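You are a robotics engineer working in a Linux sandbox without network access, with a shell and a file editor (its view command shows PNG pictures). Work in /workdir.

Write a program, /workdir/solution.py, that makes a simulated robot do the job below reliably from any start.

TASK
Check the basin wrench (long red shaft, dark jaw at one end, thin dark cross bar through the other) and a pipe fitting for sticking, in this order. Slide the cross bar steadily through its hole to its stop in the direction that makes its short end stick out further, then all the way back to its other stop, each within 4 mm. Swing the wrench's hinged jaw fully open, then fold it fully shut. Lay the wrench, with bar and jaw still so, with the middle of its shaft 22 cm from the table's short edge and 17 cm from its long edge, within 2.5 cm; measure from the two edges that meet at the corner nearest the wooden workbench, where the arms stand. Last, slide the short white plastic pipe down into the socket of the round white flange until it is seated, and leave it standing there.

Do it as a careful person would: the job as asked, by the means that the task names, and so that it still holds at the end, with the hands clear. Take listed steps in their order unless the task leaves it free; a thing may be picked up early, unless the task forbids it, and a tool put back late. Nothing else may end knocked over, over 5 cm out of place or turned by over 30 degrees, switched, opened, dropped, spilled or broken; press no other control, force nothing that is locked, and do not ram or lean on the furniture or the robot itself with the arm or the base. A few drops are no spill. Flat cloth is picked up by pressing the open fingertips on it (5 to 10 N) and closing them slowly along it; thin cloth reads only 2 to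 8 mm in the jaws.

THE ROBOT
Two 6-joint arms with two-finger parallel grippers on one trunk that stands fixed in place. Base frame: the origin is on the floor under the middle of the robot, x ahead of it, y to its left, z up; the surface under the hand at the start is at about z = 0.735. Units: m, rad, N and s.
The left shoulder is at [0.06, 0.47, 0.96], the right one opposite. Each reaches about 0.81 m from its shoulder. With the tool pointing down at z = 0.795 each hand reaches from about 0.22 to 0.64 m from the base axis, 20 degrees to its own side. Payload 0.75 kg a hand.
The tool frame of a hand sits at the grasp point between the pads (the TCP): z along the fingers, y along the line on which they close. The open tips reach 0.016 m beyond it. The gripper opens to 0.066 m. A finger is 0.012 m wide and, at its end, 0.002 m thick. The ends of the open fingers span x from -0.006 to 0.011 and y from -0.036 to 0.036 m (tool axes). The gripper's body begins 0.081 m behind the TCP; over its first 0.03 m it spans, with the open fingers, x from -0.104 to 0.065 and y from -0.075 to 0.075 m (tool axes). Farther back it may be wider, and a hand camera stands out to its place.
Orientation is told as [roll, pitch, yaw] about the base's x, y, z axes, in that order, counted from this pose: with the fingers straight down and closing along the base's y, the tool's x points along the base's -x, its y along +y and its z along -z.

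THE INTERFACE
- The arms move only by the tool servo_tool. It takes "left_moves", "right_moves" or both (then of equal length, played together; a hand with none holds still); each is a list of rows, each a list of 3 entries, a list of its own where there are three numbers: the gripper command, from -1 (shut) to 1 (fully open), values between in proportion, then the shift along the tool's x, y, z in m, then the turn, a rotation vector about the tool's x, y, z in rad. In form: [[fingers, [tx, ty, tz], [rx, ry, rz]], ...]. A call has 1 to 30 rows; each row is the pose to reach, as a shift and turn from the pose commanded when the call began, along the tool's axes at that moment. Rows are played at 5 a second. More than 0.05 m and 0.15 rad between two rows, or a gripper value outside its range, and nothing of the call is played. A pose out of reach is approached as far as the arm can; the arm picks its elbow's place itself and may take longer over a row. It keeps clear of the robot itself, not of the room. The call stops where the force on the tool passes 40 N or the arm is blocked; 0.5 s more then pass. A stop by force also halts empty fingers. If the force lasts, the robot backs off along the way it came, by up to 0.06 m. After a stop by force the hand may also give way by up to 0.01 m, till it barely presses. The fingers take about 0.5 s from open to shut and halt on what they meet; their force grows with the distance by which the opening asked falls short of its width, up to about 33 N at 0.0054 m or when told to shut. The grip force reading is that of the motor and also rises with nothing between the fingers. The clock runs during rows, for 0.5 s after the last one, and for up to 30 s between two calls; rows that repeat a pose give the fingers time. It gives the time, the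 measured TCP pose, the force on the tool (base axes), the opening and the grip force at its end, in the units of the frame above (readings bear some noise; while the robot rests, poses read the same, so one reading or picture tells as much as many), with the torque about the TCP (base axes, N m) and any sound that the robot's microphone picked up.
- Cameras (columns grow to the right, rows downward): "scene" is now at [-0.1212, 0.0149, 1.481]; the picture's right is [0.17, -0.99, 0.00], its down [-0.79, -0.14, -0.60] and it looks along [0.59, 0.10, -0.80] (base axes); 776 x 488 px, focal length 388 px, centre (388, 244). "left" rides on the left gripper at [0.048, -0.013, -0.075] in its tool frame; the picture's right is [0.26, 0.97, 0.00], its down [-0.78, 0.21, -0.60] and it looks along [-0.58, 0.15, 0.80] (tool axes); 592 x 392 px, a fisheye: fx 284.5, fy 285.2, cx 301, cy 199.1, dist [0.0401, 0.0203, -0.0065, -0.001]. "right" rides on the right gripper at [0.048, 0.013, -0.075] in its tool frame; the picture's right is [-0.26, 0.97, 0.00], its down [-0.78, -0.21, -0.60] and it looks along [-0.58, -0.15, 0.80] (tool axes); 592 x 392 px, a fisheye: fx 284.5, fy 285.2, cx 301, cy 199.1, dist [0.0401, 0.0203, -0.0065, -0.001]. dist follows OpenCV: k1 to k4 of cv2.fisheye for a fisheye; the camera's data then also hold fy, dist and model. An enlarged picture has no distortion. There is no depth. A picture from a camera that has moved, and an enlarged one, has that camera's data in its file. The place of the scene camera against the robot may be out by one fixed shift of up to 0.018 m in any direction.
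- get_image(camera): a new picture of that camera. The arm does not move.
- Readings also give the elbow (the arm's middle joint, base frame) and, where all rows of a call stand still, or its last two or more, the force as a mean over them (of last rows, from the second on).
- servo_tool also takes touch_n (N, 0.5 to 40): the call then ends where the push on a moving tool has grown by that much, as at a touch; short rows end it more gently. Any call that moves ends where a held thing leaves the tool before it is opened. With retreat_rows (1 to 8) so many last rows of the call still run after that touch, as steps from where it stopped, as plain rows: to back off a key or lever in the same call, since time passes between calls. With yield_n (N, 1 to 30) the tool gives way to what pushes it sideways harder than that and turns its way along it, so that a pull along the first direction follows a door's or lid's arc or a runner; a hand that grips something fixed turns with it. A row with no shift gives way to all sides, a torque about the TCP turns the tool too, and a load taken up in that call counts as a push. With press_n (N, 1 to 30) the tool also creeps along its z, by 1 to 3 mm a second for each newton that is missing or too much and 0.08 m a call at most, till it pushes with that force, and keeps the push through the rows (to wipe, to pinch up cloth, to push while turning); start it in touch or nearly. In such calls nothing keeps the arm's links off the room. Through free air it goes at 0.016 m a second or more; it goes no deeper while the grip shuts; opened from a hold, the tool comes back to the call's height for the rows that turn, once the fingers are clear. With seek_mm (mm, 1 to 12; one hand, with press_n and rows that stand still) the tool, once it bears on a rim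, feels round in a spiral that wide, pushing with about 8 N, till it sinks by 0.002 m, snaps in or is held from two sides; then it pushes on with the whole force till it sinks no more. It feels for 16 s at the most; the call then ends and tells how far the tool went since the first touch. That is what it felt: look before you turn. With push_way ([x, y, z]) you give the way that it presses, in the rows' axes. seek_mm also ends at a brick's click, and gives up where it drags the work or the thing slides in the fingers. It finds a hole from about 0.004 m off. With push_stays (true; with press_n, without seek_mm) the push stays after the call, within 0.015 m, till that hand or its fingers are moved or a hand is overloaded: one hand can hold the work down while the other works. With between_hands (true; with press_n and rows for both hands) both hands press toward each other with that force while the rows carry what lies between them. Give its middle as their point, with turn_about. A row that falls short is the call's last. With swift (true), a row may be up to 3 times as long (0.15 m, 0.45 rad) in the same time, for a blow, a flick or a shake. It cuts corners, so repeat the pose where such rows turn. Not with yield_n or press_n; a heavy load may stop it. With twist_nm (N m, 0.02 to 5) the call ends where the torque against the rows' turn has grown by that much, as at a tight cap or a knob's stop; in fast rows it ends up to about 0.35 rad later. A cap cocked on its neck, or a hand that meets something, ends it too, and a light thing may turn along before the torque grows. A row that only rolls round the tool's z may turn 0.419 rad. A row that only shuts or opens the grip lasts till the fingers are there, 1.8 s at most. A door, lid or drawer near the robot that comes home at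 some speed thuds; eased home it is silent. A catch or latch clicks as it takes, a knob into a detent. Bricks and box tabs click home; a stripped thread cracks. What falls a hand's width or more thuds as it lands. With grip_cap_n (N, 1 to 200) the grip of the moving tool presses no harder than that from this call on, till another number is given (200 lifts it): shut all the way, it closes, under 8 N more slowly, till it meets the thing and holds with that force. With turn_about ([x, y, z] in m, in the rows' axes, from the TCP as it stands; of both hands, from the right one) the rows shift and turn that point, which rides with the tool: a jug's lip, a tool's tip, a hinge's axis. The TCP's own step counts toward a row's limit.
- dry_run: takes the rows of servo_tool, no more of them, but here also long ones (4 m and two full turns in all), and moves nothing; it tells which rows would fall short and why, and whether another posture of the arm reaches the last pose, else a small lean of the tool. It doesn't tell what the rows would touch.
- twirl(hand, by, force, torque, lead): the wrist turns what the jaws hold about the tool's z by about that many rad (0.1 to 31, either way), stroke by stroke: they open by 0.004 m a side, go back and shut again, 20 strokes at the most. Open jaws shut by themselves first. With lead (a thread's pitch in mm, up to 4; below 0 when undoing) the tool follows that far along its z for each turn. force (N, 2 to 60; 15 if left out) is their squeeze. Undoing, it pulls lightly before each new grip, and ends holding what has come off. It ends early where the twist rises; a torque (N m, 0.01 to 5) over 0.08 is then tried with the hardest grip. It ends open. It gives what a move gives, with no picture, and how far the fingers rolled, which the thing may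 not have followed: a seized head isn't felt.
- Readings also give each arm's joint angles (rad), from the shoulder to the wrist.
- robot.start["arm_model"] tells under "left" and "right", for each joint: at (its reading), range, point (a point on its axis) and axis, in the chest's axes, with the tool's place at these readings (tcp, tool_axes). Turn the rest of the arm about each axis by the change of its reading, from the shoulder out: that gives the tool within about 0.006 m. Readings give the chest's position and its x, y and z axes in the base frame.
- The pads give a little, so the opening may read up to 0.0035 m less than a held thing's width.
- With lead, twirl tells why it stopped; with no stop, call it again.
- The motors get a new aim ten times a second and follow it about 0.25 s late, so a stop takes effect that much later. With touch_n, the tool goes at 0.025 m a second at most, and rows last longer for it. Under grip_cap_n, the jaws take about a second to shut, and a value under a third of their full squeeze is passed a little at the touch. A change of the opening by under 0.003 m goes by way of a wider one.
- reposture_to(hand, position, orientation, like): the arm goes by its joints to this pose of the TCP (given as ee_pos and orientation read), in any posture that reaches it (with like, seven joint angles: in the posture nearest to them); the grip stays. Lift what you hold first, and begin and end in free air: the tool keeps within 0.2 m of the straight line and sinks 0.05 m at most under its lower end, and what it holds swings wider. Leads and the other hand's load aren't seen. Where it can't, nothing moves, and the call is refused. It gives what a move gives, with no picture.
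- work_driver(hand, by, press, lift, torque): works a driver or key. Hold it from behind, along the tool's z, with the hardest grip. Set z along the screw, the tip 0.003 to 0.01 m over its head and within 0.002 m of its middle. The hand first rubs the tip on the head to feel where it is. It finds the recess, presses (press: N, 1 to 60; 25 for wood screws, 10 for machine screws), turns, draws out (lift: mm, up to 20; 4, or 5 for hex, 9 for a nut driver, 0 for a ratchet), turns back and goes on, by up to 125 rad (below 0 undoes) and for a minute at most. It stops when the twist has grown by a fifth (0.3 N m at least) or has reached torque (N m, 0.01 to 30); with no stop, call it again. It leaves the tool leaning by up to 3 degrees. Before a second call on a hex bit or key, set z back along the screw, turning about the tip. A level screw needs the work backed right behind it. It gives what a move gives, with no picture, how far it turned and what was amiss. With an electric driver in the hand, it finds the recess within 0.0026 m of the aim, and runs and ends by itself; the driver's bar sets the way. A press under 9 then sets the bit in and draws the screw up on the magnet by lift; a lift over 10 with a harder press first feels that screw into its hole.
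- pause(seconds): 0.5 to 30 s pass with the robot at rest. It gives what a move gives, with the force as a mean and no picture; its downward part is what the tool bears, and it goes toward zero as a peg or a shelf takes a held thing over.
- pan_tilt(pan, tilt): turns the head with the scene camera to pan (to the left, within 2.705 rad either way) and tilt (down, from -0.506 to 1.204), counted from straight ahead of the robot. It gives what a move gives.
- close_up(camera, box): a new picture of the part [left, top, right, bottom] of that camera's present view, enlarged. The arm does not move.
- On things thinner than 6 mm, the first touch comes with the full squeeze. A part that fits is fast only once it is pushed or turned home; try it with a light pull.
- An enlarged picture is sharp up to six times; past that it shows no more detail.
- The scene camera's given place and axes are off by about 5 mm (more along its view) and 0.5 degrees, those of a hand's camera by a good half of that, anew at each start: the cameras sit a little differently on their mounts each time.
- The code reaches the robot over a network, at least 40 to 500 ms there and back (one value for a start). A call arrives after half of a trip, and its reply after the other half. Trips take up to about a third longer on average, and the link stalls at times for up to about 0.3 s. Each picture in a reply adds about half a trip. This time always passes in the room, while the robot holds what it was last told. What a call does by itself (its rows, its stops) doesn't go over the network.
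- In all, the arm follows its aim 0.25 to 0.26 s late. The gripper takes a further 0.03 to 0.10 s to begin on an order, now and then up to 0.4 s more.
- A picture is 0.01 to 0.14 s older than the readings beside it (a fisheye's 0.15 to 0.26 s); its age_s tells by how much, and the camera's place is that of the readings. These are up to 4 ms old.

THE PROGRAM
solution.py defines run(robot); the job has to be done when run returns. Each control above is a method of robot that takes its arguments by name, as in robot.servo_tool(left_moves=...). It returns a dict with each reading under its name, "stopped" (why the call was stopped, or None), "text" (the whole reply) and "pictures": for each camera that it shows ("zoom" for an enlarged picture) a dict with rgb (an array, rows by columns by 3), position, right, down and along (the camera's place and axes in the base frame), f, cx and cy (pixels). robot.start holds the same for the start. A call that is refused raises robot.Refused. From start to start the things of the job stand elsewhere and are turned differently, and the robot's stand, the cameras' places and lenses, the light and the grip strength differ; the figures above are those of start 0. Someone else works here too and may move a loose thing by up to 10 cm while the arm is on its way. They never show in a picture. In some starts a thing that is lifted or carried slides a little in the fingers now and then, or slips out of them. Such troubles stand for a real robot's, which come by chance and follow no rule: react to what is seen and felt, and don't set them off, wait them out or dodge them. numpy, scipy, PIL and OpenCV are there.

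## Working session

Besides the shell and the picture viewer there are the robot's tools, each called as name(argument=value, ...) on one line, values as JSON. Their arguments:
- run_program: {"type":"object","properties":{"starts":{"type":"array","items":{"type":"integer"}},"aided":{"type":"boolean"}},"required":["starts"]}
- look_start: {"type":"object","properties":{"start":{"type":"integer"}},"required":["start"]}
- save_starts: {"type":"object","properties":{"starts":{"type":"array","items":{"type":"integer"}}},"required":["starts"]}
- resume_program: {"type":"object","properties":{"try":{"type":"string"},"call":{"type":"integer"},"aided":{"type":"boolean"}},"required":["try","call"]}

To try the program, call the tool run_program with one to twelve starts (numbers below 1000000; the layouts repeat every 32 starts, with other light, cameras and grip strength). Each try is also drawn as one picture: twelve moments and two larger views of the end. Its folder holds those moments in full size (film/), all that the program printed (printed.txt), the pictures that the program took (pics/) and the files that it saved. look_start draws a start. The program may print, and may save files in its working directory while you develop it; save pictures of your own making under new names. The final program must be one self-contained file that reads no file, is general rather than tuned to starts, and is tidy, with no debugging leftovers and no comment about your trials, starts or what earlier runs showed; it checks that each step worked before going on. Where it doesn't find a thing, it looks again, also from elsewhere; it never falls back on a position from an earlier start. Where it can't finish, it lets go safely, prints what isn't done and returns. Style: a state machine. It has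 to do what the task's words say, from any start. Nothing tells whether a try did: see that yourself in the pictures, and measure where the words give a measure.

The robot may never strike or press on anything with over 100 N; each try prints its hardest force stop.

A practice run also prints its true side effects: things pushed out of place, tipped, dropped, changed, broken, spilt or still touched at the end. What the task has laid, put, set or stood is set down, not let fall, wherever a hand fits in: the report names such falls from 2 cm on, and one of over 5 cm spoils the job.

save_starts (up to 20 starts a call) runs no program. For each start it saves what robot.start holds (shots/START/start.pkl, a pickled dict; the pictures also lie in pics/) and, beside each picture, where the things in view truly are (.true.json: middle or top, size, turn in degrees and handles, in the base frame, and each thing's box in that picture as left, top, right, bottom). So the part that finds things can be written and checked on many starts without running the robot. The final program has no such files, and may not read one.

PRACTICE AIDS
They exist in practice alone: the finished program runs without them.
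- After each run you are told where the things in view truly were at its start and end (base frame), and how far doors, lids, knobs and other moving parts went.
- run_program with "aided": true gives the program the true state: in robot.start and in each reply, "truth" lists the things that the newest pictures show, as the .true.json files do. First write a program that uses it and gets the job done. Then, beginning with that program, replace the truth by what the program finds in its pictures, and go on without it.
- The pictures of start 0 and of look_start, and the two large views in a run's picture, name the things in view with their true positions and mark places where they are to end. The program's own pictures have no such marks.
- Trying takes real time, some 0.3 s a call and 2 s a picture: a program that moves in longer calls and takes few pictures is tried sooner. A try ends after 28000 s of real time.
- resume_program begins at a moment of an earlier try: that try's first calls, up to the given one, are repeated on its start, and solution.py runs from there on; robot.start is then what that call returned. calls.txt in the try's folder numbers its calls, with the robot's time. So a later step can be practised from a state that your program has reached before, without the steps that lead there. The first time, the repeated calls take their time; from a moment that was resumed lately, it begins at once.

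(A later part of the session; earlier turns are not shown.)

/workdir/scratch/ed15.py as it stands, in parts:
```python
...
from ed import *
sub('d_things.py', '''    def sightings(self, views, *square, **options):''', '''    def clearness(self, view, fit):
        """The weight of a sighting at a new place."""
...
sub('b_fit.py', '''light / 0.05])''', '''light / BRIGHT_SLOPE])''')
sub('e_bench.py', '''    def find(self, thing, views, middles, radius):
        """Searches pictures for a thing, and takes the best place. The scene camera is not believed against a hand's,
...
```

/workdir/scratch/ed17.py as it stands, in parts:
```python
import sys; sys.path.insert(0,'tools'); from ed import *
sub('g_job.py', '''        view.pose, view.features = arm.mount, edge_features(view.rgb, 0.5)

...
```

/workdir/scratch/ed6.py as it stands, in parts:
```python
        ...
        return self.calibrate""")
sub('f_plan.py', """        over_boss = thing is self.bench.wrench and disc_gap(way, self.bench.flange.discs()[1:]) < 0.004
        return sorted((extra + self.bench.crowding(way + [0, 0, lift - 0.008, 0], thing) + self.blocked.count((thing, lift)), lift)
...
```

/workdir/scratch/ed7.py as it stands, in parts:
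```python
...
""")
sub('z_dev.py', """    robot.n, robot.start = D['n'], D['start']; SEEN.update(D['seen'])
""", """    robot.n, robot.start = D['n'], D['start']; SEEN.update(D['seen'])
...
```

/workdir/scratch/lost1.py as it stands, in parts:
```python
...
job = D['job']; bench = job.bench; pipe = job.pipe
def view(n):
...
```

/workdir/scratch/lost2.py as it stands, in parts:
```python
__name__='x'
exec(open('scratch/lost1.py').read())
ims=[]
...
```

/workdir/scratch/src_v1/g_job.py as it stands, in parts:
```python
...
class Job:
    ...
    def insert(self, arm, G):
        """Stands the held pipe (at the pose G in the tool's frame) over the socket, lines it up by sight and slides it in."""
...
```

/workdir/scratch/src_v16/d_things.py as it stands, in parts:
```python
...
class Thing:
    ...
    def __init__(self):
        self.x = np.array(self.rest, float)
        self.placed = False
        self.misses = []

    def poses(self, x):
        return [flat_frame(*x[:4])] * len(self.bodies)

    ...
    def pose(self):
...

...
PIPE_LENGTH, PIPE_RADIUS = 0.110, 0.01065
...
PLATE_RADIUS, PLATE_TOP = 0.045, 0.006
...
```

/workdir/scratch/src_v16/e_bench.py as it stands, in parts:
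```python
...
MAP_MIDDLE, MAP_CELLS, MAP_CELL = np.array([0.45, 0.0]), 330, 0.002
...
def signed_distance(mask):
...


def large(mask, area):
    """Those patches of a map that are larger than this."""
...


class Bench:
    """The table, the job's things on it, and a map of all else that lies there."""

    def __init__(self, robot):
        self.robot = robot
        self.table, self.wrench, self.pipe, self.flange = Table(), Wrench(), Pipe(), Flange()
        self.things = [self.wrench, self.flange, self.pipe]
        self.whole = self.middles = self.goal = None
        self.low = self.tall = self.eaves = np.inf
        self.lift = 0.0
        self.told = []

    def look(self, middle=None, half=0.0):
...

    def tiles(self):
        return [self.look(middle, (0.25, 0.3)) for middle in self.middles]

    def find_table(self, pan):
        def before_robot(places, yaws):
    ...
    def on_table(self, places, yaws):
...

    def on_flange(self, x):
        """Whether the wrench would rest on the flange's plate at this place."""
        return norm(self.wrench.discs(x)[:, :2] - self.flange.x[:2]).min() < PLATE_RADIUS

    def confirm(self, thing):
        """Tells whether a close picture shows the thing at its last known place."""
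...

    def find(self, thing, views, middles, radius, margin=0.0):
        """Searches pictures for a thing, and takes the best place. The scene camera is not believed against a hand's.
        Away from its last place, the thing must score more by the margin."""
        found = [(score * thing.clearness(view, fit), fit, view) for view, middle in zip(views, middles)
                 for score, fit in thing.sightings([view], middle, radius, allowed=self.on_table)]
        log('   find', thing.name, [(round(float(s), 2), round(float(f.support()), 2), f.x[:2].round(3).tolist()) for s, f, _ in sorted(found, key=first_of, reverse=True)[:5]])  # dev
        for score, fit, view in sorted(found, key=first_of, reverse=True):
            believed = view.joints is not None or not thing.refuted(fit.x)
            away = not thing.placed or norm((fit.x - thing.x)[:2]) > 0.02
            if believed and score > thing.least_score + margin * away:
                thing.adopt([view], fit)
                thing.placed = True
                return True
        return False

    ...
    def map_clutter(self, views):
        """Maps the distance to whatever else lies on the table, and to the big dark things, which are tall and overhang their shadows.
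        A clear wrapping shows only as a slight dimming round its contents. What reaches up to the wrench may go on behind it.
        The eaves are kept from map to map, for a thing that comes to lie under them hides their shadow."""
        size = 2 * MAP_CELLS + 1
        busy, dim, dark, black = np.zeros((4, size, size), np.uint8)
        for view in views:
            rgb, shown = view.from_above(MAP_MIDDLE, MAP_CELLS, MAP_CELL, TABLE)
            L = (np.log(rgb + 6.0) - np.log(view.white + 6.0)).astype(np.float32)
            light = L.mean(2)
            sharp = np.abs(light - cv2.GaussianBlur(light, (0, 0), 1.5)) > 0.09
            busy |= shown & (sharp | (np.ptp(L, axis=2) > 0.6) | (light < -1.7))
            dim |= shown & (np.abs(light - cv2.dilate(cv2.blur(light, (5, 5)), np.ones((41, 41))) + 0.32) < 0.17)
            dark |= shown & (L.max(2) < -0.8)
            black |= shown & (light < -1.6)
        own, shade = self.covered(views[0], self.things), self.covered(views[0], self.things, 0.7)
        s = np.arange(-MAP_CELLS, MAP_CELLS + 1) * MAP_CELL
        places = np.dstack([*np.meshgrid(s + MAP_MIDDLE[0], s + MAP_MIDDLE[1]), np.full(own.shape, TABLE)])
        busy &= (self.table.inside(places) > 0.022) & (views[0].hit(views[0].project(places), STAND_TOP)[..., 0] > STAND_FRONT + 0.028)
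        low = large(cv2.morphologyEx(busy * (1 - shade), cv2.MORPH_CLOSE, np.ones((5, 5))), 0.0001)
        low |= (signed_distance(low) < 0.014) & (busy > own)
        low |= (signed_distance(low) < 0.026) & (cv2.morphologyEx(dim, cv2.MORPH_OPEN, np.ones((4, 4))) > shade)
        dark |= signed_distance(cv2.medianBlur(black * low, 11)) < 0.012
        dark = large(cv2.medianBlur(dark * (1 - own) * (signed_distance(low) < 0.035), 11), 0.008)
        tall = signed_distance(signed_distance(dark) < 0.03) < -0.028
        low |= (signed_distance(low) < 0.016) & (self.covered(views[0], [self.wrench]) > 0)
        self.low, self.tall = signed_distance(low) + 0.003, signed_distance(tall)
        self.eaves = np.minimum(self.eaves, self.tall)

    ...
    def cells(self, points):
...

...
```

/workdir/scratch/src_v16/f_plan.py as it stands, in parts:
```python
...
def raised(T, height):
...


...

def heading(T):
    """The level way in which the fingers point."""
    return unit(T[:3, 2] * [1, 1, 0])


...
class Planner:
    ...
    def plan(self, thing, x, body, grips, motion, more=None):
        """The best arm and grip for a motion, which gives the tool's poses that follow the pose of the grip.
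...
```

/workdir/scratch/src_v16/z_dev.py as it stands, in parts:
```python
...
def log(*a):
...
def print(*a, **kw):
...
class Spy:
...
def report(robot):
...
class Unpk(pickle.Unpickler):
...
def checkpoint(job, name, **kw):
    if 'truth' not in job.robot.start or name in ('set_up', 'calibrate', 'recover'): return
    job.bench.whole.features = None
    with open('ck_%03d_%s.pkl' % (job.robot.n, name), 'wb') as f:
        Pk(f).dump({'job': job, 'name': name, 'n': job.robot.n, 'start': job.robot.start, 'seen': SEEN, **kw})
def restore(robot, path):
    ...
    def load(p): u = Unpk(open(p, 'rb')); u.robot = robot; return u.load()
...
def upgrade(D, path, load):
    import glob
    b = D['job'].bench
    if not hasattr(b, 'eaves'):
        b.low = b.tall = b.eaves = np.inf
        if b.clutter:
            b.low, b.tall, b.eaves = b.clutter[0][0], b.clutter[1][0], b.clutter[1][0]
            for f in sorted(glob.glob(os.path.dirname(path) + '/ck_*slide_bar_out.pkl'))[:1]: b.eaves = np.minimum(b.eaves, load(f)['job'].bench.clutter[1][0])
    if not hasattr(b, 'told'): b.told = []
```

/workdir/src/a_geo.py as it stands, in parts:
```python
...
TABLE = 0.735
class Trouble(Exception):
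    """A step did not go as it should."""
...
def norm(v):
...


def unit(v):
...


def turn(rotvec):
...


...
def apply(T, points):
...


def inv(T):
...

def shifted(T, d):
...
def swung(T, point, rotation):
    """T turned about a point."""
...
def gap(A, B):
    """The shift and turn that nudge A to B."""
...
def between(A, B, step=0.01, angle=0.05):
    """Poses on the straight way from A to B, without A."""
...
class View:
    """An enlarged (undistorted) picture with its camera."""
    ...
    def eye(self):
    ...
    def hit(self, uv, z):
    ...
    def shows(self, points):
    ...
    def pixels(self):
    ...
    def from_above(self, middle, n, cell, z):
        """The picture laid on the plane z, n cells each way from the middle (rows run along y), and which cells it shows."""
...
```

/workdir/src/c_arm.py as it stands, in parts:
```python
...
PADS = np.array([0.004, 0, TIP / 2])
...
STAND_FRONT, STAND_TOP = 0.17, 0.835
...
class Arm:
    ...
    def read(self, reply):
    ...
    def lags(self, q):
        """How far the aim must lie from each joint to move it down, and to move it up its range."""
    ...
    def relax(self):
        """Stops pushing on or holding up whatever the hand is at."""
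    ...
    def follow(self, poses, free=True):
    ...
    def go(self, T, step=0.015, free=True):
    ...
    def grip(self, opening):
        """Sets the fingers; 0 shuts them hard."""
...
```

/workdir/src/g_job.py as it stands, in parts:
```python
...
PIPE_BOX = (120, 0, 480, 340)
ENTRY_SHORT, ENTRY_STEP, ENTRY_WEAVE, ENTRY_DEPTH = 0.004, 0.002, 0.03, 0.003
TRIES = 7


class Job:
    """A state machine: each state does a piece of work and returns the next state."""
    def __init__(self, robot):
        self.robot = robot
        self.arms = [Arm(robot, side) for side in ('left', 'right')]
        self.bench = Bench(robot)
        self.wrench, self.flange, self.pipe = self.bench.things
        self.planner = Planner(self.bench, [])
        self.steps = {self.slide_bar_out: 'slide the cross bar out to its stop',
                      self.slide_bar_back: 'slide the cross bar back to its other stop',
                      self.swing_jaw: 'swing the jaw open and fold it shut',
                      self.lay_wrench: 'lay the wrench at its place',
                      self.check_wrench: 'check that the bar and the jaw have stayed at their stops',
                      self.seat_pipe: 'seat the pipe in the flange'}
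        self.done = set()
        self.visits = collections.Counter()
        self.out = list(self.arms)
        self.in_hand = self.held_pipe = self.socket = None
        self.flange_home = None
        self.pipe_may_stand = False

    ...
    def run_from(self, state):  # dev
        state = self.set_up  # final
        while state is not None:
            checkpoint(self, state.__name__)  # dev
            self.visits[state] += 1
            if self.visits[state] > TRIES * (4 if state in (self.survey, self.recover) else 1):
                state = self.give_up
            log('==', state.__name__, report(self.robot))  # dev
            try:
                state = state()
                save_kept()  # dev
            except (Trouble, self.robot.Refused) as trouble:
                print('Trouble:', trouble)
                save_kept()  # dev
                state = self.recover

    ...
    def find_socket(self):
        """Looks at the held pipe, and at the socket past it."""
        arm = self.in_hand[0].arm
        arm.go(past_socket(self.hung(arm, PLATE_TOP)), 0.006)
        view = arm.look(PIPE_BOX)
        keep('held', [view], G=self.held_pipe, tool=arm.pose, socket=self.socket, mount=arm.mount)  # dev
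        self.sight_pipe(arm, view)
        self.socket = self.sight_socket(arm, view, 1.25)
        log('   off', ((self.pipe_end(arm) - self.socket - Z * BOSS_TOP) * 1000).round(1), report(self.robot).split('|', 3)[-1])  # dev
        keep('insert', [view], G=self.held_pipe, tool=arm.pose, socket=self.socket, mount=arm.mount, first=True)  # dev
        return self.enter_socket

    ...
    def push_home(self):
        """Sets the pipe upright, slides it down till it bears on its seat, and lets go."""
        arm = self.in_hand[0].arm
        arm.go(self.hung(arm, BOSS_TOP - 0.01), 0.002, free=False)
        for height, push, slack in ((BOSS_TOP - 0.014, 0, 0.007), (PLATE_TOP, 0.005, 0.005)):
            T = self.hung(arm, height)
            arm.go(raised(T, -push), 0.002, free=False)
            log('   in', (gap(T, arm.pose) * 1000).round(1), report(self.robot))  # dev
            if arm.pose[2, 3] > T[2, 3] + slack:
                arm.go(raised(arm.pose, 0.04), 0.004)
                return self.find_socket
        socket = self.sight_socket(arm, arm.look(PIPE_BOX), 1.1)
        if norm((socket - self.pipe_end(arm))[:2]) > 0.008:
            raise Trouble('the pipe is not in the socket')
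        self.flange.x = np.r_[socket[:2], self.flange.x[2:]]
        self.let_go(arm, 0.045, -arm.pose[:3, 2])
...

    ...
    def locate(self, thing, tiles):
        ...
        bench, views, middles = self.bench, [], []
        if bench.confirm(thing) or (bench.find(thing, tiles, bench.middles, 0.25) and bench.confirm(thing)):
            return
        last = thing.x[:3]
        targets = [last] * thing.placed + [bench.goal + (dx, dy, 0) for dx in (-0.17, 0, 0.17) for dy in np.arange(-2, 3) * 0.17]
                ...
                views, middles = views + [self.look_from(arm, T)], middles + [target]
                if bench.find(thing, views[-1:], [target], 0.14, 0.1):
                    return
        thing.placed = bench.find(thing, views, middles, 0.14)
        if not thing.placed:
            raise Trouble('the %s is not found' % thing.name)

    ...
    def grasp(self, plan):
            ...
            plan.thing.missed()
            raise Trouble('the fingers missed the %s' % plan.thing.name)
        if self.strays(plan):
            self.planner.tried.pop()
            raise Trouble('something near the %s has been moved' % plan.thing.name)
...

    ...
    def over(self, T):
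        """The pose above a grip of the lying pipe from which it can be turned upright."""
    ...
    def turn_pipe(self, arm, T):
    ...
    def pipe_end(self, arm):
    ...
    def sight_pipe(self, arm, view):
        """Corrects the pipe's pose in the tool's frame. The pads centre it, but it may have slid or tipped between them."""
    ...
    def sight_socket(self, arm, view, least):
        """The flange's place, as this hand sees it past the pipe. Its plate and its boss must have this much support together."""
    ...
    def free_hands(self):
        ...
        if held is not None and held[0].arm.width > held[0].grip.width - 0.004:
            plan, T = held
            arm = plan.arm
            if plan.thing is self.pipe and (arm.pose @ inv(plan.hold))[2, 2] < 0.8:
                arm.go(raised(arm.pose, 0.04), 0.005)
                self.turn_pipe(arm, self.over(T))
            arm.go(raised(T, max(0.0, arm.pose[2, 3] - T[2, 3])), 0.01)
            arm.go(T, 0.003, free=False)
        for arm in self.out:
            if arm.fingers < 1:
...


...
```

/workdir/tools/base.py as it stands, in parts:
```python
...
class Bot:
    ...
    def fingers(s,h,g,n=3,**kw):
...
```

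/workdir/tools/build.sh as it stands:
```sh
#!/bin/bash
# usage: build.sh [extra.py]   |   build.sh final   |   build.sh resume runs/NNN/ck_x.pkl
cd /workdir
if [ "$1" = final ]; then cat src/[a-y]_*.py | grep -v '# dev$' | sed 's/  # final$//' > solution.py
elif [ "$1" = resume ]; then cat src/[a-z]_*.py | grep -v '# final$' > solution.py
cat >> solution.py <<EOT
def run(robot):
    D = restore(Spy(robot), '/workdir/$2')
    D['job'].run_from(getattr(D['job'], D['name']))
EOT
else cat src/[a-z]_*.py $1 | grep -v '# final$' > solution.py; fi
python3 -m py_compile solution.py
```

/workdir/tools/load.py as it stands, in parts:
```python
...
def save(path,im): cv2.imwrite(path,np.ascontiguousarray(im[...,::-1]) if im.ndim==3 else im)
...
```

```bash
cd /workdir; cat > scratch/ed17b.py <<'E'
import sys; sys.path.insert(0,'tools'); from ed import *
sub('g_job.py', '''        socket = self.sight_socket(arm, arm.look(PIPE_BOX), 1.1)
        if norm((socket - self.pipe_end(arm))[:2]) > 0.008:
''', '''        view = arm.look(PIPE_BOX)
        self.sight_pipe(arm, view)
        socket = self.sight_socket(arm, view, 1.1)
        log('   home', ((socket + Z * PLATE_TOP - self.pipe_end(arm)) * 1000).round(1))  # dev
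        if norm((socket + Z * PLATE_TOP - self.pipe_end(arm)) / SEAT_SLACK) > 1:
''')
sub('g_job.py', '''TRIES = 7
''', '''SEAT_SLACK = (0.009, 0.009, 0.016)
TRIES = 7
''')
sub('g_job.py', '''                arm.go(raised(arm.pose, 0.04), 0.005)
                self.turn_pipe(arm, self.over(T))
            arm.go(raised(T, max(0.0, arm.pose[2, 3] - T[2, 3])), 0.01)
            arm.go(T, 0.003, free=False)
''', '''                way = laying(T, T @ self.held_pipe, (T @ inv(plan.hold))[:3, 3])
                arm.go(raised(arm.pose, 0.04), 0.005)
                self.turn_pipe(arm, self.over(way[0]))
            arm.go(raised(way[0], max(0.0, arm.pose[2, 3] - way[0][2, 3])), 0.01)
            arm.follow(between(arm.pose, way[0], 0.003) + way[1:], free=False)
            log('   laid', (gap(way[-1], arm.pose) * 1000).round(1), arm.bearing, arm.width, report(self.robot))  # dev
''')
sub('g_job.py', '''            plan, T = held
            arm = plan.arm
''', '''            plan, T = held
            arm, way = plan.arm, [T]
''')
sub('f_plan.py', '''def heading(T):
''', '''def laying(T, held, place):
    """The tool's poses, turned as T is, that lay the pipe flat with its middle at a place; held is the pipe's pose at T.
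    Its lower end touches first, and stays put while a tipped pipe turns back in the fingers."""
    axis = held[:3, 0] * np.copysign(PIPE_LENGTH / 2, -held[2, 0])
    level, pads = unit(axis * [1, 1, 0]), apply(T, PADS)
    tilt = np.arctan2(-axis[2], axis @ level)
    return [shifted(T, place + level * PIPE_LENGTH / 2 + turn(np.cross(level, Z) * a) @ (pads - held[:3, 3] - axis) - pads)
            for a in np.linspace(0, tilt, int(tilt / 0.04) + 2)]


def heading(T):
''')
sub('e_bench.py', '''    def tiles(self):
        return [self.look(middle, (0.25, 0.3)) for middle in self.middles]
''', '''    def tiles(self):
        self.last_tiles = [self.look(middle, (0.25, 0.3)) for middle in self.middles]
        return self.last_tiles
''')
sub('e_bench.py', '''        self.whole = self.middles = self.goal = None
''', '''        self.whole = self.middles = self.last_tiles = self.goal = None
''')
sub('e_bench.py', '''    def on_flange(self, x):
''', '''    def haunts(self, thing):
        """A test of the places where a thing may lie. Once a hand has held it, that is the place of that grip
        or one where the table has looked different since."""
        if thing.last_held is None:
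            return self.on_table
        x, tiles = thing.last_held
        seen, changed = np.zeros((2, 2 * MAP_CELLS + 1, 2 * MAP_CELLS + 1), np.uint8)
        for pair in zip(tiles, self.last_tiles):
            (before, shown), (now, _) = map(table_map, pair)
            seen |= shown
            changed |= shown & (np.abs(now - before).max(2) > 0.1)
        near = signed_distance(large(changed, 0.0002) | (seen == 0)) < 0.025

        def allowed(places, yaws):
            c, r = np.moveaxis(self.cells(places), -1, 0)
            return self.on_table(places, yaws) & (near[r, c] | (norm(places - x[:2]) < 0.025))

        return allowed

    def on_flange(self, x):
''')
sub('e_bench.py', '''    def find(self, thing, views, middles, radius, margin=0.0):
''', '''    def find(self, thing, views, middles, radius, margin=0.0, allowed=None):
''')
sub('e_bench.py', '''radius, allowed=self.on_table)]''', '''radius, allowed=allowed or self.on_table)]''')
sub('e_bench.py', '''            rgb, shown = view.from_above(MAP_MIDDLE, MAP_CELLS, MAP_CELL, TABLE)
            L = (np.log(rgb + 6.0) - np.log(view.white + 6.0)).astype(np.float32)
''', '''            L, shown = table_map(view)
''')
sub('e_bench.py', '''class Bench:
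''', '''def table_map(view):
    """The logarithm of a view's colours against its white, laid on the map, and which cells it shows."""
    rgb, shown = view.from_above(MAP_MIDDLE, MAP_CELLS, MAP_CELL, TABLE)
    return (np.log(rgb + 6.0) - np.log(view.white + 6.0)).astype(np.float32), shown


class Bench:
''')
sub('d_things.py', '''        self.misses = []

''', '''        self.misses = []
        self.last_held = None

''')
sub('g_job.py', '''        if bench.confirm(thing) or (bench.find(thing, tiles, bench.middles, 0.25) and bench.confirm(thing)):
            return
''', '''        allowed = bench.haunts(thing)
        if bench.confirm(thing) or (bench.find(thing, tiles, bench.middles, 0.25, 0, allowed) and bench.confirm(thing)):
            return
''')
sub('g_job.py', '''[target], 0.14, 0.1):''', '''[target], 0.14, 0.1, allowed):''')
sub('g_job.py', '''        thing.placed = bench.find(thing, views, middles, 0.14)
''', '''        thing.placed = bench.find(thing, views, middles, 0.14, 0, allowed)
''')
sub('g_job.py', '''            raise Trouble('the fingers missed the %s' % plan.thing.name)
''', '''            raise Trouble('the fingers missed the %s' % plan.thing.name)
        plan.thing.last_held = plan.thing.x, self.bench.last_tiles
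''')
sub('z_dev.py', '''    if not hasattr(b, 'told'): b.told = []
''', '''    if not hasattr(b, 'told'): b.told = []
    for t in b.things:
        if not hasattr(t, 'last_held'): t.last_held = None
''')
sub('z_dev.py', '''    job.bench.whole.features = None
''', '''    for v in [job.bench.whole] + job.bench.last_tiles + [v for t in job.bench.things if t.last_held for v in t.last_held[1]]: v.features = None
''')
E
python3 scratch/ed17b.py; cat > scratch/lost3.py <<'E'
__name__='x'
exec(open('scratch/lost1.py').read())
import time
pipe.last_held = pipe.x, [view(n) for n in (225,226,227)]
bench.last_tiles = [view(n) for n in (266,267,268)]
t=time.time(); al = bench.haunts(pipe); print(time.time()-t)
s = np.arange(-MAP_CELLS, MAP_CELLS + 1) * MAP_CELL
places = np.dstack(np.meshgrid(s + MAP_MIDDLE[0], s + MAP_MIDDLE[1]))
m = al(places, None); rgb,_ = bench.last_tiles[0].from_above(MAP_MIDDLE, MAP_CELLS, MAP_CELL, TABLE)
save('scratch/lost3.png', rgb*(0.4+0.6*m[...,None]))
pipe.placed=False
print(bench.find(copy.copy(pipe), bench.last_tiles, bench.middles, 0.25, 0, al))
for n in (275,277,280,282,286,289,291,293,333):
    print(n, bench.find(copy.copy(pipe), [view(n)]*2, [np.array([0.5,-0.05,0]), np.array([0.3,0.2,0])], 0.14, 0, al))
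E
python3 scratch/lost3.py
```

```text
0.3467228412628174
   find white pipe [(0.1, 0.59, [0.675, -0.438]), (0.09, 0.54, [0.232, 0.069]), (0.0, 0.36, [0.234, 0.096]), (0.0, 0.35, [0.229, 0.12]), (0.0, 0.31, [0.229, 0.051])]
False
   find white pipe [(0.03, 0.8, [0.577, -0.037]), (0.02, 0.54, [0.222, 0.138]), (0.02, 0.56, [0.591, -0.029]), (0.01, 0.54, [0.229, 0.154]), (0.01, 0.72, [0.517, -0.054])]
275 False
   find white pipe [(0.08, 0.89, [0.572, -0.078]), (0.03, 0.67, [0.565, -0.08]), (0.01, 0.65, [0.565, -0.071]), (0.01, 0.73, [0.363, 0.016]), (0.0, 0.61, [0.222, 0.058])]
277 False
   find white pipe [(0.16, 0.99, [0.572, -0.079]), (0.13, 0.99, [0.572, -0.079]), (0.13, 0.99, [0.572, -0.079]), (0.06, 0.77, [0.569, -0.074]), (0.01, 0.54, [0.26, 0.122])]
280 False
   find white pipe [(0.01, 0.75, [0.357, 0.033]), (0.0, 0.69, [0.476, -0.025]), (0.0, 1.0, [0.577, -0.078]), (0.0, 0.7, [0.475, -0.026]), (0.0, 0.43, [0.254, 0.107])]
282 False
   find white pipe [(0.0, 0.39, [0.413, -0.118]), (0.0, 0.31, [0.404, -0.036]), (0.0, 0.19, [0.441, -0.04]), (0.0, 0.2, [0.441, -0.04])]
286 False
   find white pipe [(0.0, 0.46, [0.507, -0.119]), (0.0, 0.39, [0.547, -0.051]), (0.0, 0.34, [0.562, -0.048]), (0.0, 0.35, [0.509, -0.076])]
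289 False
   find white pipe [(0.03, 0.81, [0.562, -0.065]), (0.03, 1.0, [0.571, -0.076]), (0.02, 0.58, [0.237, 0.16]), (0.02, 1.0, [0.568, -0.073]), (0.02, 0.52, [0.242, 0.159])]
291 False
   find white pipe [(0.11, 1.0, [0.575, -0.08]), (0.09, 1.0, [0.575, -0.08]), (0.08, 0.62, [0.51, -0.072]), (0.04, 0.87, [0.561, -0.068]), (0.04, 0.63, [0.225, 0.181])]
293 False
   find white pipe [(0.16, 0.97, [0.574, -0.08]), (0.15, 0.97, [0.574, -0.08]), (0.11, 0.94, [0.595, -0.095]), (0.03, 0.91, [0.562, -0.069]), (0.0, 0.36, [0.188, 0.081])]
333 False
```

View /workdir/scratch/lost3.png

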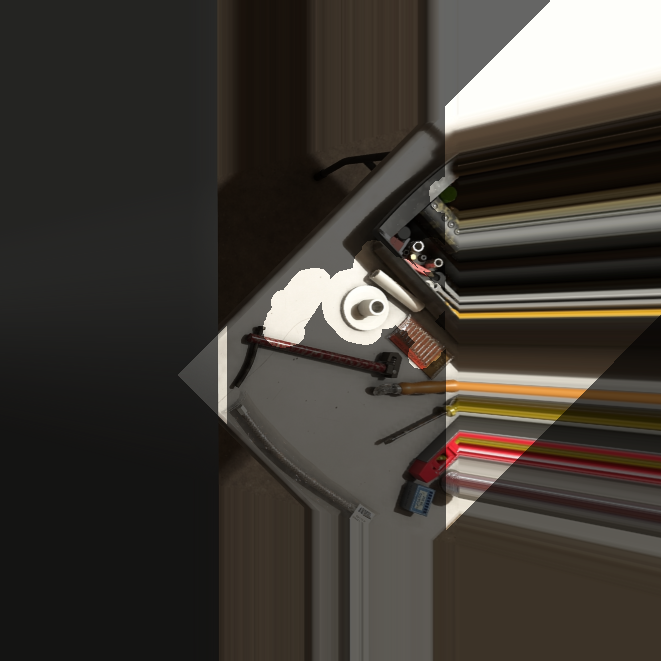

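```bash
cd /workdir; diff -r scratch/src_v16 src | grep -c '^[<>]'; grep -n "haunts\|last_held\|laying\|SEAT_SLACK" src/*.py
```

```text
110
src/d_things.py:55:        self.last_held = None
src/e_bench.py:98:    def haunts(self, thing):
src/e_bench.py:101:        if thing.last_held is None:
src/e_bench.py:103:        x, tiles = thing.last_held
src/f_plan.py:95:def laying(T, held, place):
src/g_job.py:14:SEAT_SLACK = (0.009, 0.009, 0.016)
src/g_job.py:236:        if norm((socket + Z * PLATE_TOP - self.pipe_end(arm)) / SEAT_SLACK) > 1:
src/g_job.py:287:        allowed = bench.haunts(thing)
src/g_job.py:401:        plan.thing.last_held = plan.thing.x, self.bench.last_tiles
src/g_job.py:562:                way = laying(T, T @ self.held_pipe, (T @ inv(plan.hold))[:3, 3])
src/z_dev.py:57:    for v in [job.bench.whole] + job.bench.last_tiles + [v for t in job.bench.things if t.last_held for v in t.last_held[1]]: v.features = None
src/z_dev.py:76:        if not hasattr(t, 'last_held'): t.last_held = None
```

```bash
cd /workdir; python3 - <<'E'
import sys; sys.path.insert(0,'tools'); from ed import *
sub('g_job.py', '''        thing.placed = bench.find(thing, views, middles, 0.14, 0, allowed)
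''', '''        thing.placed = bench.find(thing, views, middles, 0.14, -0.07 if thing.last_held else 0, allowed)
''')
E
cat > scratch/x_tray.py <<'E'

def run(robot):
    import json
    start = robot.start
    D = restore(Spy(robot), '/workdir/runs/095_start556/ck_221_seat_pipe.pkl')
    job = D['job']; bench = job.bench
    def view(n):
        p = '/workdir/runs/094_start556/pics/%d_zoom' % n
        d = json.load(open(p + '.json')); d['rgb'] = cv2.imread(p + '.png')[..., ::-1].copy(); v = View(d)
        v.pose = shifted(v.told, Z*bench.lift); v.blind = v.hit(v.pixels(), STAND_TOP)[..., 0] < STAND_FRONT + 0.005
        return v
    for arm in job.arms:
        arm.read(start); arm.aim = arm.q + arm.lags(arm.q).mean(0)
    job.pipe.last_held = job.pipe.x, [view(n) for n in (225, 226, 227)]
    job.pipe_may_stand = True
    job.out = list(job.arms); job.visits.clear()
    job.run_from(job.survey)
E
tools/build.sh scratch/x_tray.py
```

```text
(no output)
```

resume_program(try="094_start556", call=227, aided=true)

```text
start 556: the program crashed; ended at 430 s after 0 calls; force stops 0; side effects: none; picture: runs/096_start556/film.png
truly, at the start (base frame, m): wrench cross bar middle [0.241, 0.063, 0.744], slid to 0.008 (shut 0.0, open 0.03); wrench jaw middle [0.46, 0.229, 0.746], turned to 0.2 degrees (shut 0.0, open 60.0); basin wrench middle [0.352, 0.134, 0.745], turned 46.0 degrees; white pipe stub middle [0.351, -0.069, 0.746], turned 53.0 degrees; socket flange middle [0.501, -0.068, 0.751], turned -131.0 degrees; bagged supply tube middle [0.379, 0.251, 0.745], turned 43.0 degrees; brad box middle [0.604, 0.317, 0.746], turned 108.0 degrees; large roller wheel middle [0.537, 0.104, 0.747], turned to 0.7 degrees (shut 0.0, open 360.0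); solder spool middle [0.681, 0.29, 0.756], turned 5.0 degrees; spline roller middle [0.625, 0.099, 0.747], turned -3.0 degrees; torpedo level middle [0.683, 0.198, 0.747], turned 136.0 degrees; large screwdriver middle [0.639, 0.158, 0.748], turned 153.0 degrees; rubber eraser block middle [0.552, -0.177, 0.747], turned 35.0 degrees; midget wrench pouch middle [0.622, 0.021, 0.738], turned 44.0 degrees
truly, at the end (base frame, m): wrench cross bar middle [0.281, 0.041, 0.744], slid to 0.0 (shut 0.0, open 0.03); wrench jaw middle [0.557, 0.054, 0.746], turned to 0.0 degrees (shut 0.0, open 60.0); basin wrench middle [0.414, 0.033, 0.745], turned 13.0 degrees; folding table top [0.778, -0.141, 0.735], turned -45.0 degrees; white pipe stub middle [0.567, -0.09, 0.746], turned 38.0 degrees; socket flange middle [0.511, -0.057, 0.751], turned -128.0 degrees; bagged supply tube middle [0.379, 0.251, 0.745], turned 43.0 degrees
truly, parts that move: wrench cross bar slides from 0 (shut) to 30 (open) mm: 8 at the start, -0 to 30 on the way, 0 at the end; wrench jaw turns from 0 (shut) to 60 (open) degrees: 0.2 at the start, -0 to 60 on the way, 0 at the end; large roller wheel turns from 0 (shut) to 360 (open) degrees: 0.7 at the start, 0.7 to 0.7 on the way, 0.7 at the end; left tool box latch turns from 0 (shut) to 100 (open) degrees: 84 at the start, 84 to 84 on the way, 84 at the end
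Traceback (most recent call last):
  File "solution.py", line 2216, in run
    job.run_from(job.survey)
    ~~~~~~~~~~~~^^^^^^^^^^^^
  File "solution.py", line 1587, in run_from
    checkpoint(self, state.__name__)  # dev
    ~~~~~~~~~~^^^^^^^^^^^^^^^^^^^^^^
  File "solution.py", line 2180, in checkpoint
    for v in [job.bench.whole] + job.bench.last_tiles + [v for t in job.bench.things if t.last_held for v in t.last_held[1]]: v.features = None
                                 ^^^^^^^^^^^^^^^^^^^^
AttributeError: 'Bench' object has no attribute 'last_tiles'
```

```bash
cd /workdir; echo "    if not hasattr(b, 'last_tiles'): b.last_tiles = []" >> src/z_dev.py; tools/build.sh scratch/x_tray.py
```

```text
(no output)
```

resume_program(try="094_start556", call=227, aided=true)

```text
start 556: the program ran to its end; ended at 2966 s after 965 calls; force stops 0; side effects: none; picture: runs/097_start556/film.png
truly, at the start (base frame, m): wrench cross bar middle [0.241, 0.063, 0.744], slid to 0.008 (shut 0.0, open 0.03); wrench jaw middle [0.46, 0.229, 0.746], turned to 0.2 degrees (shut 0.0, open 60.0); basin wrench middle [0.352, 0.134, 0.745], turned 46.0 degrees; white pipe stub middle [0.351, -0.069, 0.746], turned 53.0 degrees; socket flange middle [0.501, -0.068, 0.751], turned -131.0 degrees; bagged supply tube middle [0.379, 0.251, 0.745], turned 43.0 degrees; brad box middle [0.604, 0.317, 0.746], turned 108.0 degrees; large roller wheel middle [0.537, 0.104, 0.747], turned to 0.7 degrees (shut 0.0, open 360.0); solder spool middle [0.681, 0.29, 0.756], turned 5.0 degrees; spline roller middle [0.625, 0.099, 0.747], turned -3.0 degrees; torpedo level middle [0.683, 0.198, 0.747], turned 136.0 degrees; large screwdriver middle [0.639, 0.158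, 0.748], turned 153.0 degrees; rubber eraser block middle [0.552, -0.177, 0.747], turned 35.0 degrees; midget wrench pouch middle [0.622, 0.021, 0.738], turned 44.0 degrees
truly, at the end (base frame, m): wrench cross bar middle [0.281, 0.041, 0.744], slid to 0.0 (shut 0.0, open 0.03); wrench jaw middle [0.557, 0.054, 0.746], turned to 0.0 degrees (shut 0.0, open 60.0); basin wrench middle [0.414, 0.033, 0.745], turned 13.0 degrees; folding table top [0.778, -0.141, 0.735], turned -45.0 degrees; white pipe stub middle [0.567, -0.09, 0.746], turned 38.0 degrees; socket flange middle [0.511, -0.057, 0.751], turned -128.0 degrees; bagged supply tube middle [0.379, 0.251, 0.745], turned 43.0 degrees
truly, parts that move: wrench cross bar slides from 0 (shut) to 30 (open) mm: 8 at the start, 0 to 8 on the way, 0 at the end; wrench jaw turns from 0 (shut) to 60 (open) degrees: 0.2 at the start, 0 to 0.2 on the way, 0 at the end; large roller wheel turns from 0 (shut) to 360 (open) degrees: 0.7 at the start, 0.7 to 0.7 on the way, 0.7 at the end; small roller wheel turns from 0 (shut) to 360 (open) degrees: 0.4 at the start, 0.4 to 0.4 on the way, 0.4 at the end; left tool box latch turns from 0 (shut) to 100 (open) degrees: 84 at the start, 84 to 84 on the way, 84 at the end
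Trouble: the white pipe is not found
Trouble: the white pipe is not found
Trouble: the white pipe is not found
Trouble: the white pipe is not found
Trouble: the white pipe is not found
Trouble: the white pipe is not found
Trouble: the white pipe is not where it was
Trouble: the white pipe is not found
Trouble: the white pipe is not found
Trouble: the white pipe is not found
Trouble: the white pipe is not found
Trouble: the white pipe is not found
Trouble: the white pipe is not found
Trouble: the white pipe is not found
Trouble: the white pipe is not found
Trouble: the white pipe is not found
Trouble: the white pipe is not found
Trouble: the white pipe is not found
Trouble: the white pipe is not found
Trouble: the white pipe is not found
Trouble: the white pipe is not found
Trouble: the white pipe is not found
Trouble: the white pipe is not where it was
Trouble: the white pipe is not found
Trouble: the white pipe is not found
Trouble: the white pipe is not found
Trouble: the white pipe is not found
Trouble: the white pipe is not found
Not done: seat the pipe in the flange
```

```bash
cd /workdir; grep -n -B1 "^Trouble" runs/097_start556/out.txt | grep "find\|track" | cut -c1-170 | head -12; grep -n -B3 -A4 "== seat_pipe" runs/097_start556/out.txt | cut -c1-200
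```

```text
28-   find white pipe [(0.11, 0.75, [0.213, 0.009]), (0.09, 0.7, [0.221, -0.002]), (0.09, 0.6, [0.478, 0.082]), (0.07, 0.5, [0.476, 0.026]), (0.06, 0.68, [0.608, -0.292])
56-   find white pipe [(0.1, 0.73, [0.214, 0.008]), (0.09, 0.55, [0.604, 0.184]), (0.09, 0.63, [0.468, 0.079]), (0.08, 0.62, [0.468, 0.079]), (0.07, 0.5, [0.477, 0.026])]
84-   find white pipe [(0.11, 0.74, [0.216, 0.006]), (0.09, 0.61, [0.475, 0.081]), (0.08, 0.67, [0.216, 0.004]), (0.07, 0.69, [0.615, -0.297]), (0.06, 0.54, [0.595, 0.189
112-   find white pipe [(0.1, 0.59, [0.483, 0.083]), (0.09, 0.66, [0.214, 0.006]), (0.08, 0.66, [0.217, 0.003]), (0.06, 0.6, [0.289, 0.093]), (0.06, 0.54, [0.596, 0.188])
140-   find white pipe [(0.12, 0.78, [0.225, -0.002]), (0.09, 0.61, [0.479, 0.082]), (0.09, 0.67, [0.223, -0.003]), (0.07, 0.55, [0.606, 0.183]), (0.07, 0.6, [0.468, 0.07
168-   find white pipe [(0.1, 0.74, [0.219, 0.004]), (0.1, 0.63, [0.468, 0.08]), (0.07, 0.69, [0.613, -0.296]), (0.06, 0.63, [0.63, -0.309]), (0.06, 0.57, [0.284, 0.099])
200-   track white pipe [(0.2, 0.61, [-2.0, -14.0, 0.0, 31.0])]
230-   find white pipe [(0.11, 0.62, [0.478, 0.082]), (0.1, 0.75, [0.218, 0.005]), (0.1, 0.71, [0.222, -0.003]), (0.08, 0.56, [0.595, 0.189]), (0.06, 0.52, [0.477, 0.026]
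258-   find white pipe [(0.11, 0.57, [0.474, 0.097]), (0.09, 0.62, [0.478, 0.082]), (0.07, 0.52, [0.614, 0.178]), (0.07, 0.57, [0.289, 0.093]), (0.06, 0.63, [0.616, -0.29
286-   find white pipe [(0.09, 0.55, [0.302, 0.069]), (0.09, 0.62, [0.469, 0.079]), (0.08, 0.55, [0.596, 0.189]), (0.06, 0.51, [0.483, 0.035]), (0.05, 0.53, [0.284, 0.1])
314-   find white pipe [(0.1, 0.73, [0.216, 0.007]), (0.09, 0.63, [0.469, 0.08]), (0.07, 0.54, [0.592, 0.19]), (0.06, 0.57, [0.284, 0.1]), (0.05, 0.62, [0.619, -0.301])]
342-   find white pipe [(0.1, 0.63, [0.475, 0.081]), (0.08, 0.54, [0.303, 0.068]), (0.07, 0.67, [0.62, -0.302]), (0.06, 0.59, [0.635, -0.315]), (0.06, 0.58, [0.288, 0.093
195-   find white pipe [(0.0, 0.33, [0.611, 0.282]), (0.0, 0.34, [0.607, 0.304]), (0.0, 0.33, [0.611, 0.282]), (0.0, 0.22, [0.608, 0.254])]
196-   find white pipe [(0.12, 0.5, [0.279, 0.11]), (0.12, 0.76, [0.218, 0.004]), (0.08, 0.62, [0.468, 0.079]), (0.08, 0.57, [0.222, 0.013]), (0.08, 0.58, [0.288, 0.093])]
197-off goal [ 0.2 -7.9]
198:== seat_pipe W 414,33,745 y13 t0 | 0.0 | 0.0 | P 567,-90,746 y38 t74 | F 511,-57,751 y-128 t0
199-plan white pipe 0 0.89 left [ 51.  34. 106.  24.  46. 150.]
200-   track white pipe [(0.2, 0.61, [-2.0, -14.0, 0.0, 31.0])]
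201-Trouble: the white pipe is not where it was
202-== recover W 414,33,745 y13 t0 | 0.0 | 0.0 | P 567,-90,746 y38 t74 | F 511,-57,751 y-128 t0
--
649-   find white pipe [(0.06, 0.7, [0.608, -0.292]), (0.0, 0.74, [0.688, -0.431]), (0.0, 0.5, [0.62, -0.393]), (0.0, 0.48, [0.574, -0.359])]
650-   find white pipe [(0.14, 0.5, [0.294, 0.112]), (0.12, 0.57, [0.474, 0.097]), (0.09, 0.64, [0.468, 0.08]), (0.07, 0.54, [0.605, 0.184]), (0.07, 0.53, [0.287, 0.092])]
651-off goal [ 0.2 -7.8]
652:== seat_pipe W 414,33,745 y13 t0 | 0.0 | 0.0 | P 567,-90,746 y38 t74 | F 511,-57,751 y-128 t0
653-plan white pipe 0 0.87 left [ 50.  35. 104.  24.  46. -24.]
654-   track white pipe [(0.17, 0.61, [-24.0, -1.0, 0.0, -53.0])]
655-Trouble: the white pipe is not where it was
656-== recover W 414,33,745 y13 t0 | 0.0 | 0.0 | P 567,-90,746 y38 t74 | F 511,-57,751 y-128 t0
```

```bash
cd /workdir; grep -c "is not found" runs/0[4-9]*/printed.txt | grep -v ':0'; python3 - <<'E'
import sys; sys.path.insert(0,'tools'); from ed import *
sub('g_job.py', '''0.14, -0.07 if thing.last_held else 0, allowed)
        if not thing.placed:
''', '''0.14, 0, allowed)
        if not thing.placed:
            self.vain_searches += 1
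''')
sub('g_job.py', '''        self.visits = collections.Counter()
''', '''        self.visits = collections.Counter()
        self.vain_searches = 0
''')
sub('g_job.py', '''(self.survey, self.recover) else 1):
''', '''(self.survey, self.recover) else 1) or self.vain_searches >= SEARCHES:
''')
sub('g_job.py', '''TRIES = 7
''', '''TRIES, SEARCHES = 7, 4
''')
E
echo "    if not hasattr(D['job'], 'vain_searches'): D['job'].vain_searches = 0" >> src/z_dev.py
cat > scratch/x_tip.py <<'E'

def run(robot):
    D = restore(Spy(robot), '/workdir/runs/095_start556/ck_221_seat_pipe.pkl')
    job = D['job']; job.visits.clear(); job.vain_searches = SEARCHES - 1
    job.bench.tiles()
    plain = Job.turn_pipe
    def loose(self, arm, T):
        Job.turn_pipe = plain
        arm.go(raised(arm.pose, 0.02), 0.005)
        w = arm.width
        self.robot.servo_tool(**{arm.side + '_moves': [[-1, [0, 0, 0], [0, 0, 0]]] * 10}, grip_cap_n=1)
        arm.look(PIPE_BOX); print('loose', w, report(self.robot))
        arm.read(self.robot.servo_tool(**{arm.side + '_moves': [[-1, [0, 0, 0], [0, 0, 0]]] * 4}, grip_cap_n=200))
        arm.go(raised(arm.pose, 0.02), 0.005)
        arm.look(PIPE_BOX); print('firm', arm.width, report(self.robot))
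        plain(self, arm, T)
    Job.turn_pipe = loose
    job.run_from(job.seat_pipe)
E
tools/build.sh scratch/x_tip.py
```

```text
runs/049_start207/printed.txt:2
runs/050_start207/printed.txt:7
runs/097_start556/printed.txt:26
```

resume_program(try="095_start556", call=221, aided=true)

```text
start 556: the program ran to its end; ended at 469 s after 42 calls; force stops 0; side effects: none; picture: runs/098_start556/film.png
truly, at the start (base frame, m): wrench cross bar middle [0.241, 0.063, 0.744], slid to 0.008 (shut 0.0, open 0.03); wrench jaw middle [0.46, 0.229, 0.746], turned to 0.2 degrees (shut 0.0, open 60.0); basin wrench middle [0.352, 0.134, 0.745], turned 46.0 degrees; white pipe stub middle [0.351, -0.069, 0.746], turned 53.0 degrees; socket flange middle [0.501, -0.068, 0.751], turned -131.0 degrees; bagged supply tube middle [0.379, 0.251, 0.745], turned 43.0 degrees; brad box middle [0.604, 0.317, 0.746], turned 108.0 degrees; large roller wheel middle [0.537, 0.104, 0.747], turned to 0.7 degrees (shut 0.0, open 360.0); solder spool middle [0.681, 0.29, 0.756], turned 5.0 degrees; spline roller middle [0.625, 0.099, 0.747], turned -3.0 degrees; torpedo level middle [0.683, 0.198, 0.747], turned 136.0 degrees; large screwdriver middle [0.639, 0.158, 0.748], turned 153.0 degrees; rubber eraser block middle [0.552, -0.177, 0.747], turned 35.0 degrees; midget wrench pouch middle [0.622, 0.021, 0.738], turned 44.0 degrees
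truly, at the end (base frame, m): wrench cross bar middle [0.275, 0.055, 0.744], slid to 0.0004 (shut 0.0, open 0.03); wrench jaw middle [0.552, 0.042, 0.746], turned to 0.0 degrees (shut 0.0, open 60.0); basin wrench middle [0.407, 0.035, 0.745], turned 8.0 degrees; folding table top [0.778, -0.141, 0.735], turned -45.0 degrees; white pipe stub middle [0.503, -0.065, 0.796], turned -165.0 degrees; socket flange middle [0.503, -0.065, 0.751], turned -130.0 degrees; bagged supply tube middle [0.379, 0.251, 0.745], turned 43.0 degrees
truly, parts that move: wrench cross bar slides from 0 (shut) to 30 (open) mm: 8 at the start, -0 to 30 on the way, 0.4 at the end; wrench jaw turns from 0 (shut) to 60 (open) degrees: 0.2 at the start, -0 to 60 on the way, 0 at the end; large roller wheel turns from 0 (shut) to 360 (open) degrees: 0.7 at the start, 0.7 to 0.7 on the way, 0.7 at the end; left tool box latch turns from 0 (shut) to 100 (open) degrees: 84 at the start, 84 to 84 on the way, 84 at the end
loose 0.0207 W 407,35,745 y8 t0 | 0.0004 | 0.0 | P 387,-58,802 y125 t88 | F 501,-68,751 y-131 t0
firm 0.0208 W 407,35,745 y8 t0 | 0.0004 | 0.0 | P 387,-58,824 y125 t88 | F 501,-68,751 y-131 t0
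The job is done.
```

```bash
cd /workdir; grep -E "^(==|Trouble|loose|firm|The job|Not)|pipe \[|laid|home" runs/098_*/out.txt | cut -c1-190
```

```text
== seat_pipe W 407,35,745 y8 t0 | 0.0004 | 0.0 | P 387,-59,745 y123 t91 | F 501,-68,751 y-131 t0
   track white pipe [(0.14, 0.9, [0.0, 1.0, 0.0, 2.0])]
loose 0.0207 W 407,35,745 y8 t0 | 0.0004 | 0.0 | P 387,-58,802 y125 t88 | F 501,-68,751 y-131 t0
firm 0.0208 W 407,35,745 y8 t0 | 0.0004 | 0.0 | P 387,-58,824 y125 t88 | F 501,-68,751 y-131 t0
== find_socket W 407,35,745 y8 t0 | 0.0004 | 0.0 | P 523,-63,843 y27 t90 | F 501,-68,751 y-131 t0
   pipe [1.2 0.3 1.5 9.3 9.1] 0.98
== enter_socket W 407,35,745 y8 t0 | 0.0004 | 0.0 | P 519,-65,833 y-93 t91 | F 501,-68,751 y-131 t0
== push_home W 407,35,745 y8 t0 | 0.0004 | 0.0 | P 513,-66,815 y-168 t90 | F 501,-69,751 y-130 t0
   pipe [  0.5  -0.9  -1.    9.7 -11.9] 0.95
   home [-1.4 -0.9  0. ]
== check_all W 407,35,745 y8 t0 | 0.0004 | 0.0 | P 503,-65,796 y-165 t90 | F 503,-65,751 y-130 t0
The job is done.
```

```bash
cd /workdir; cat > scratch/x_tip.py <<'E'

def run(robot):
    D = restore(Spy(robot), '/workdir/runs/095_start556/ck_221_seat_pipe.pkl')
    job = D['job']; job.visits.clear(); job.vain_searches = SEARCHES - 1
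    job.visits[job.seat_pipe] = TRIES - 3
    job.bench.tiles()
    plain, calls = Job.sight_pipe, []
    def regrip(self, arm, view):
        calls.append(1)
        if len(calls) == 2:
            arm.relax(); arm.grip(0.045)
            T = raised(arm.pose, 0.02); arm.go(T, 0.005)
            arm.follow([T @ swung(np.eye(4), PADS, -Y * a) for a in np.linspace(0, 0.85, 15)])
            arm.grip(0)
            view = arm.look(PIPE_BOX); print('firm', arm.width, report(self.robot))
        plain(self, arm, view)
    Job.sight_pipe = regrip
    job.run_from(job.seat_pipe)
E
tools/build.sh scratch/x_tip.py
```

```text
(no output)
```

resume_program(try="095_start556", call=221, aided=true)

```text
start 556: the program ran to its end; ended at 484 s after 50 calls; force stops 1, the hardest at 40 N; side effects: none; picture: runs/099_start556/film.png
truly, at the start (base frame, m): wrench cross bar middle [0.241, 0.063, 0.744], slid to 0.008 (shut 0.0, open 0.03); wrench jaw middle [0.46, 0.229, 0.746], turned to 0.2 degrees (shut 0.0, open 60.0); basin wrench middle [0.352, 0.134, 0.745], turned 46.0 degrees; white pipe stub middle [0.351, -0.069, 0.746], turned 53.0 degrees; socket flange middle [0.501, -0.068, 0.751], turned -131.0 degrees; bagged supply tube middle [0.379, 0.251, 0.745], turned 43.0 degrees; brad box middle [0.604, 0.317, 0.746], turned 108.0 degrees; large roller wheel middle [0.537, 0.104, 0.747], turned to 0.7 degrees (shut 0.0, open 360.0); solder spool middle [0.681, 0.29, 0.756], turned 5.0 degrees; spline roller middle [0.625, 0.099, 0.747], turned -3.0 degrees; torpedo level middle [0.683, 0.198, 0.747], turned 136.0 degrees; large screwdriver middle [0.639, 0.158, 0.748], turned 153.0 degrees; rubber eraser block middle [0.552,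 -0.177, 0.747], turned 35.0 degrees; midget wrench pouch middle [0.622, 0.021, 0.738], turned 44.0 degrees
truly, at the end (base frame, m): wrench cross bar middle [0.275, 0.055, 0.744], slid to 0.0004 (shut 0.0, open 0.03); wrench jaw middle [0.552, 0.042, 0.746], turned to 0.0 degrees (shut 0.0, open 60.0); basin wrench middle [0.407, 0.035, 0.745], turned 8.0 degrees; folding table top [0.778, -0.141, 0.735], turned -45.0 degrees; white pipe stub middle [0.455, -0.057, 0.796], turned 176.0 degrees; socket flange middle [0.455, -0.057, 0.751], turned -149.0 degrees; bagged supply tube middle [0.379, 0.251, 0.745], turned 43.0 degrees
truly, parts that move: wrench cross bar slides from 0 (shut) to 30 (open) mm: 8 at the start, 0.4 to 8 on the way, 0.4 at the end; wrench jaw turns from 0 (shut) to 60 (open) degrees: 0.2 at the start, 0 to 0.2 on the way, 0 at the end; large roller wheel turns from 0 (shut) to 360 (open) degrees: 0.7 at the start, 0.7 to 0.7 on the way, 0.7 at the end
Trouble: a pose is out of the right arm's reach
Trouble: the right arm was stopped: stopped in row 25 (right hand): the force on the tool passed its limit at 40 N (the readings are from after the stop); the commanded pose is now the measured one
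The job is done.
```

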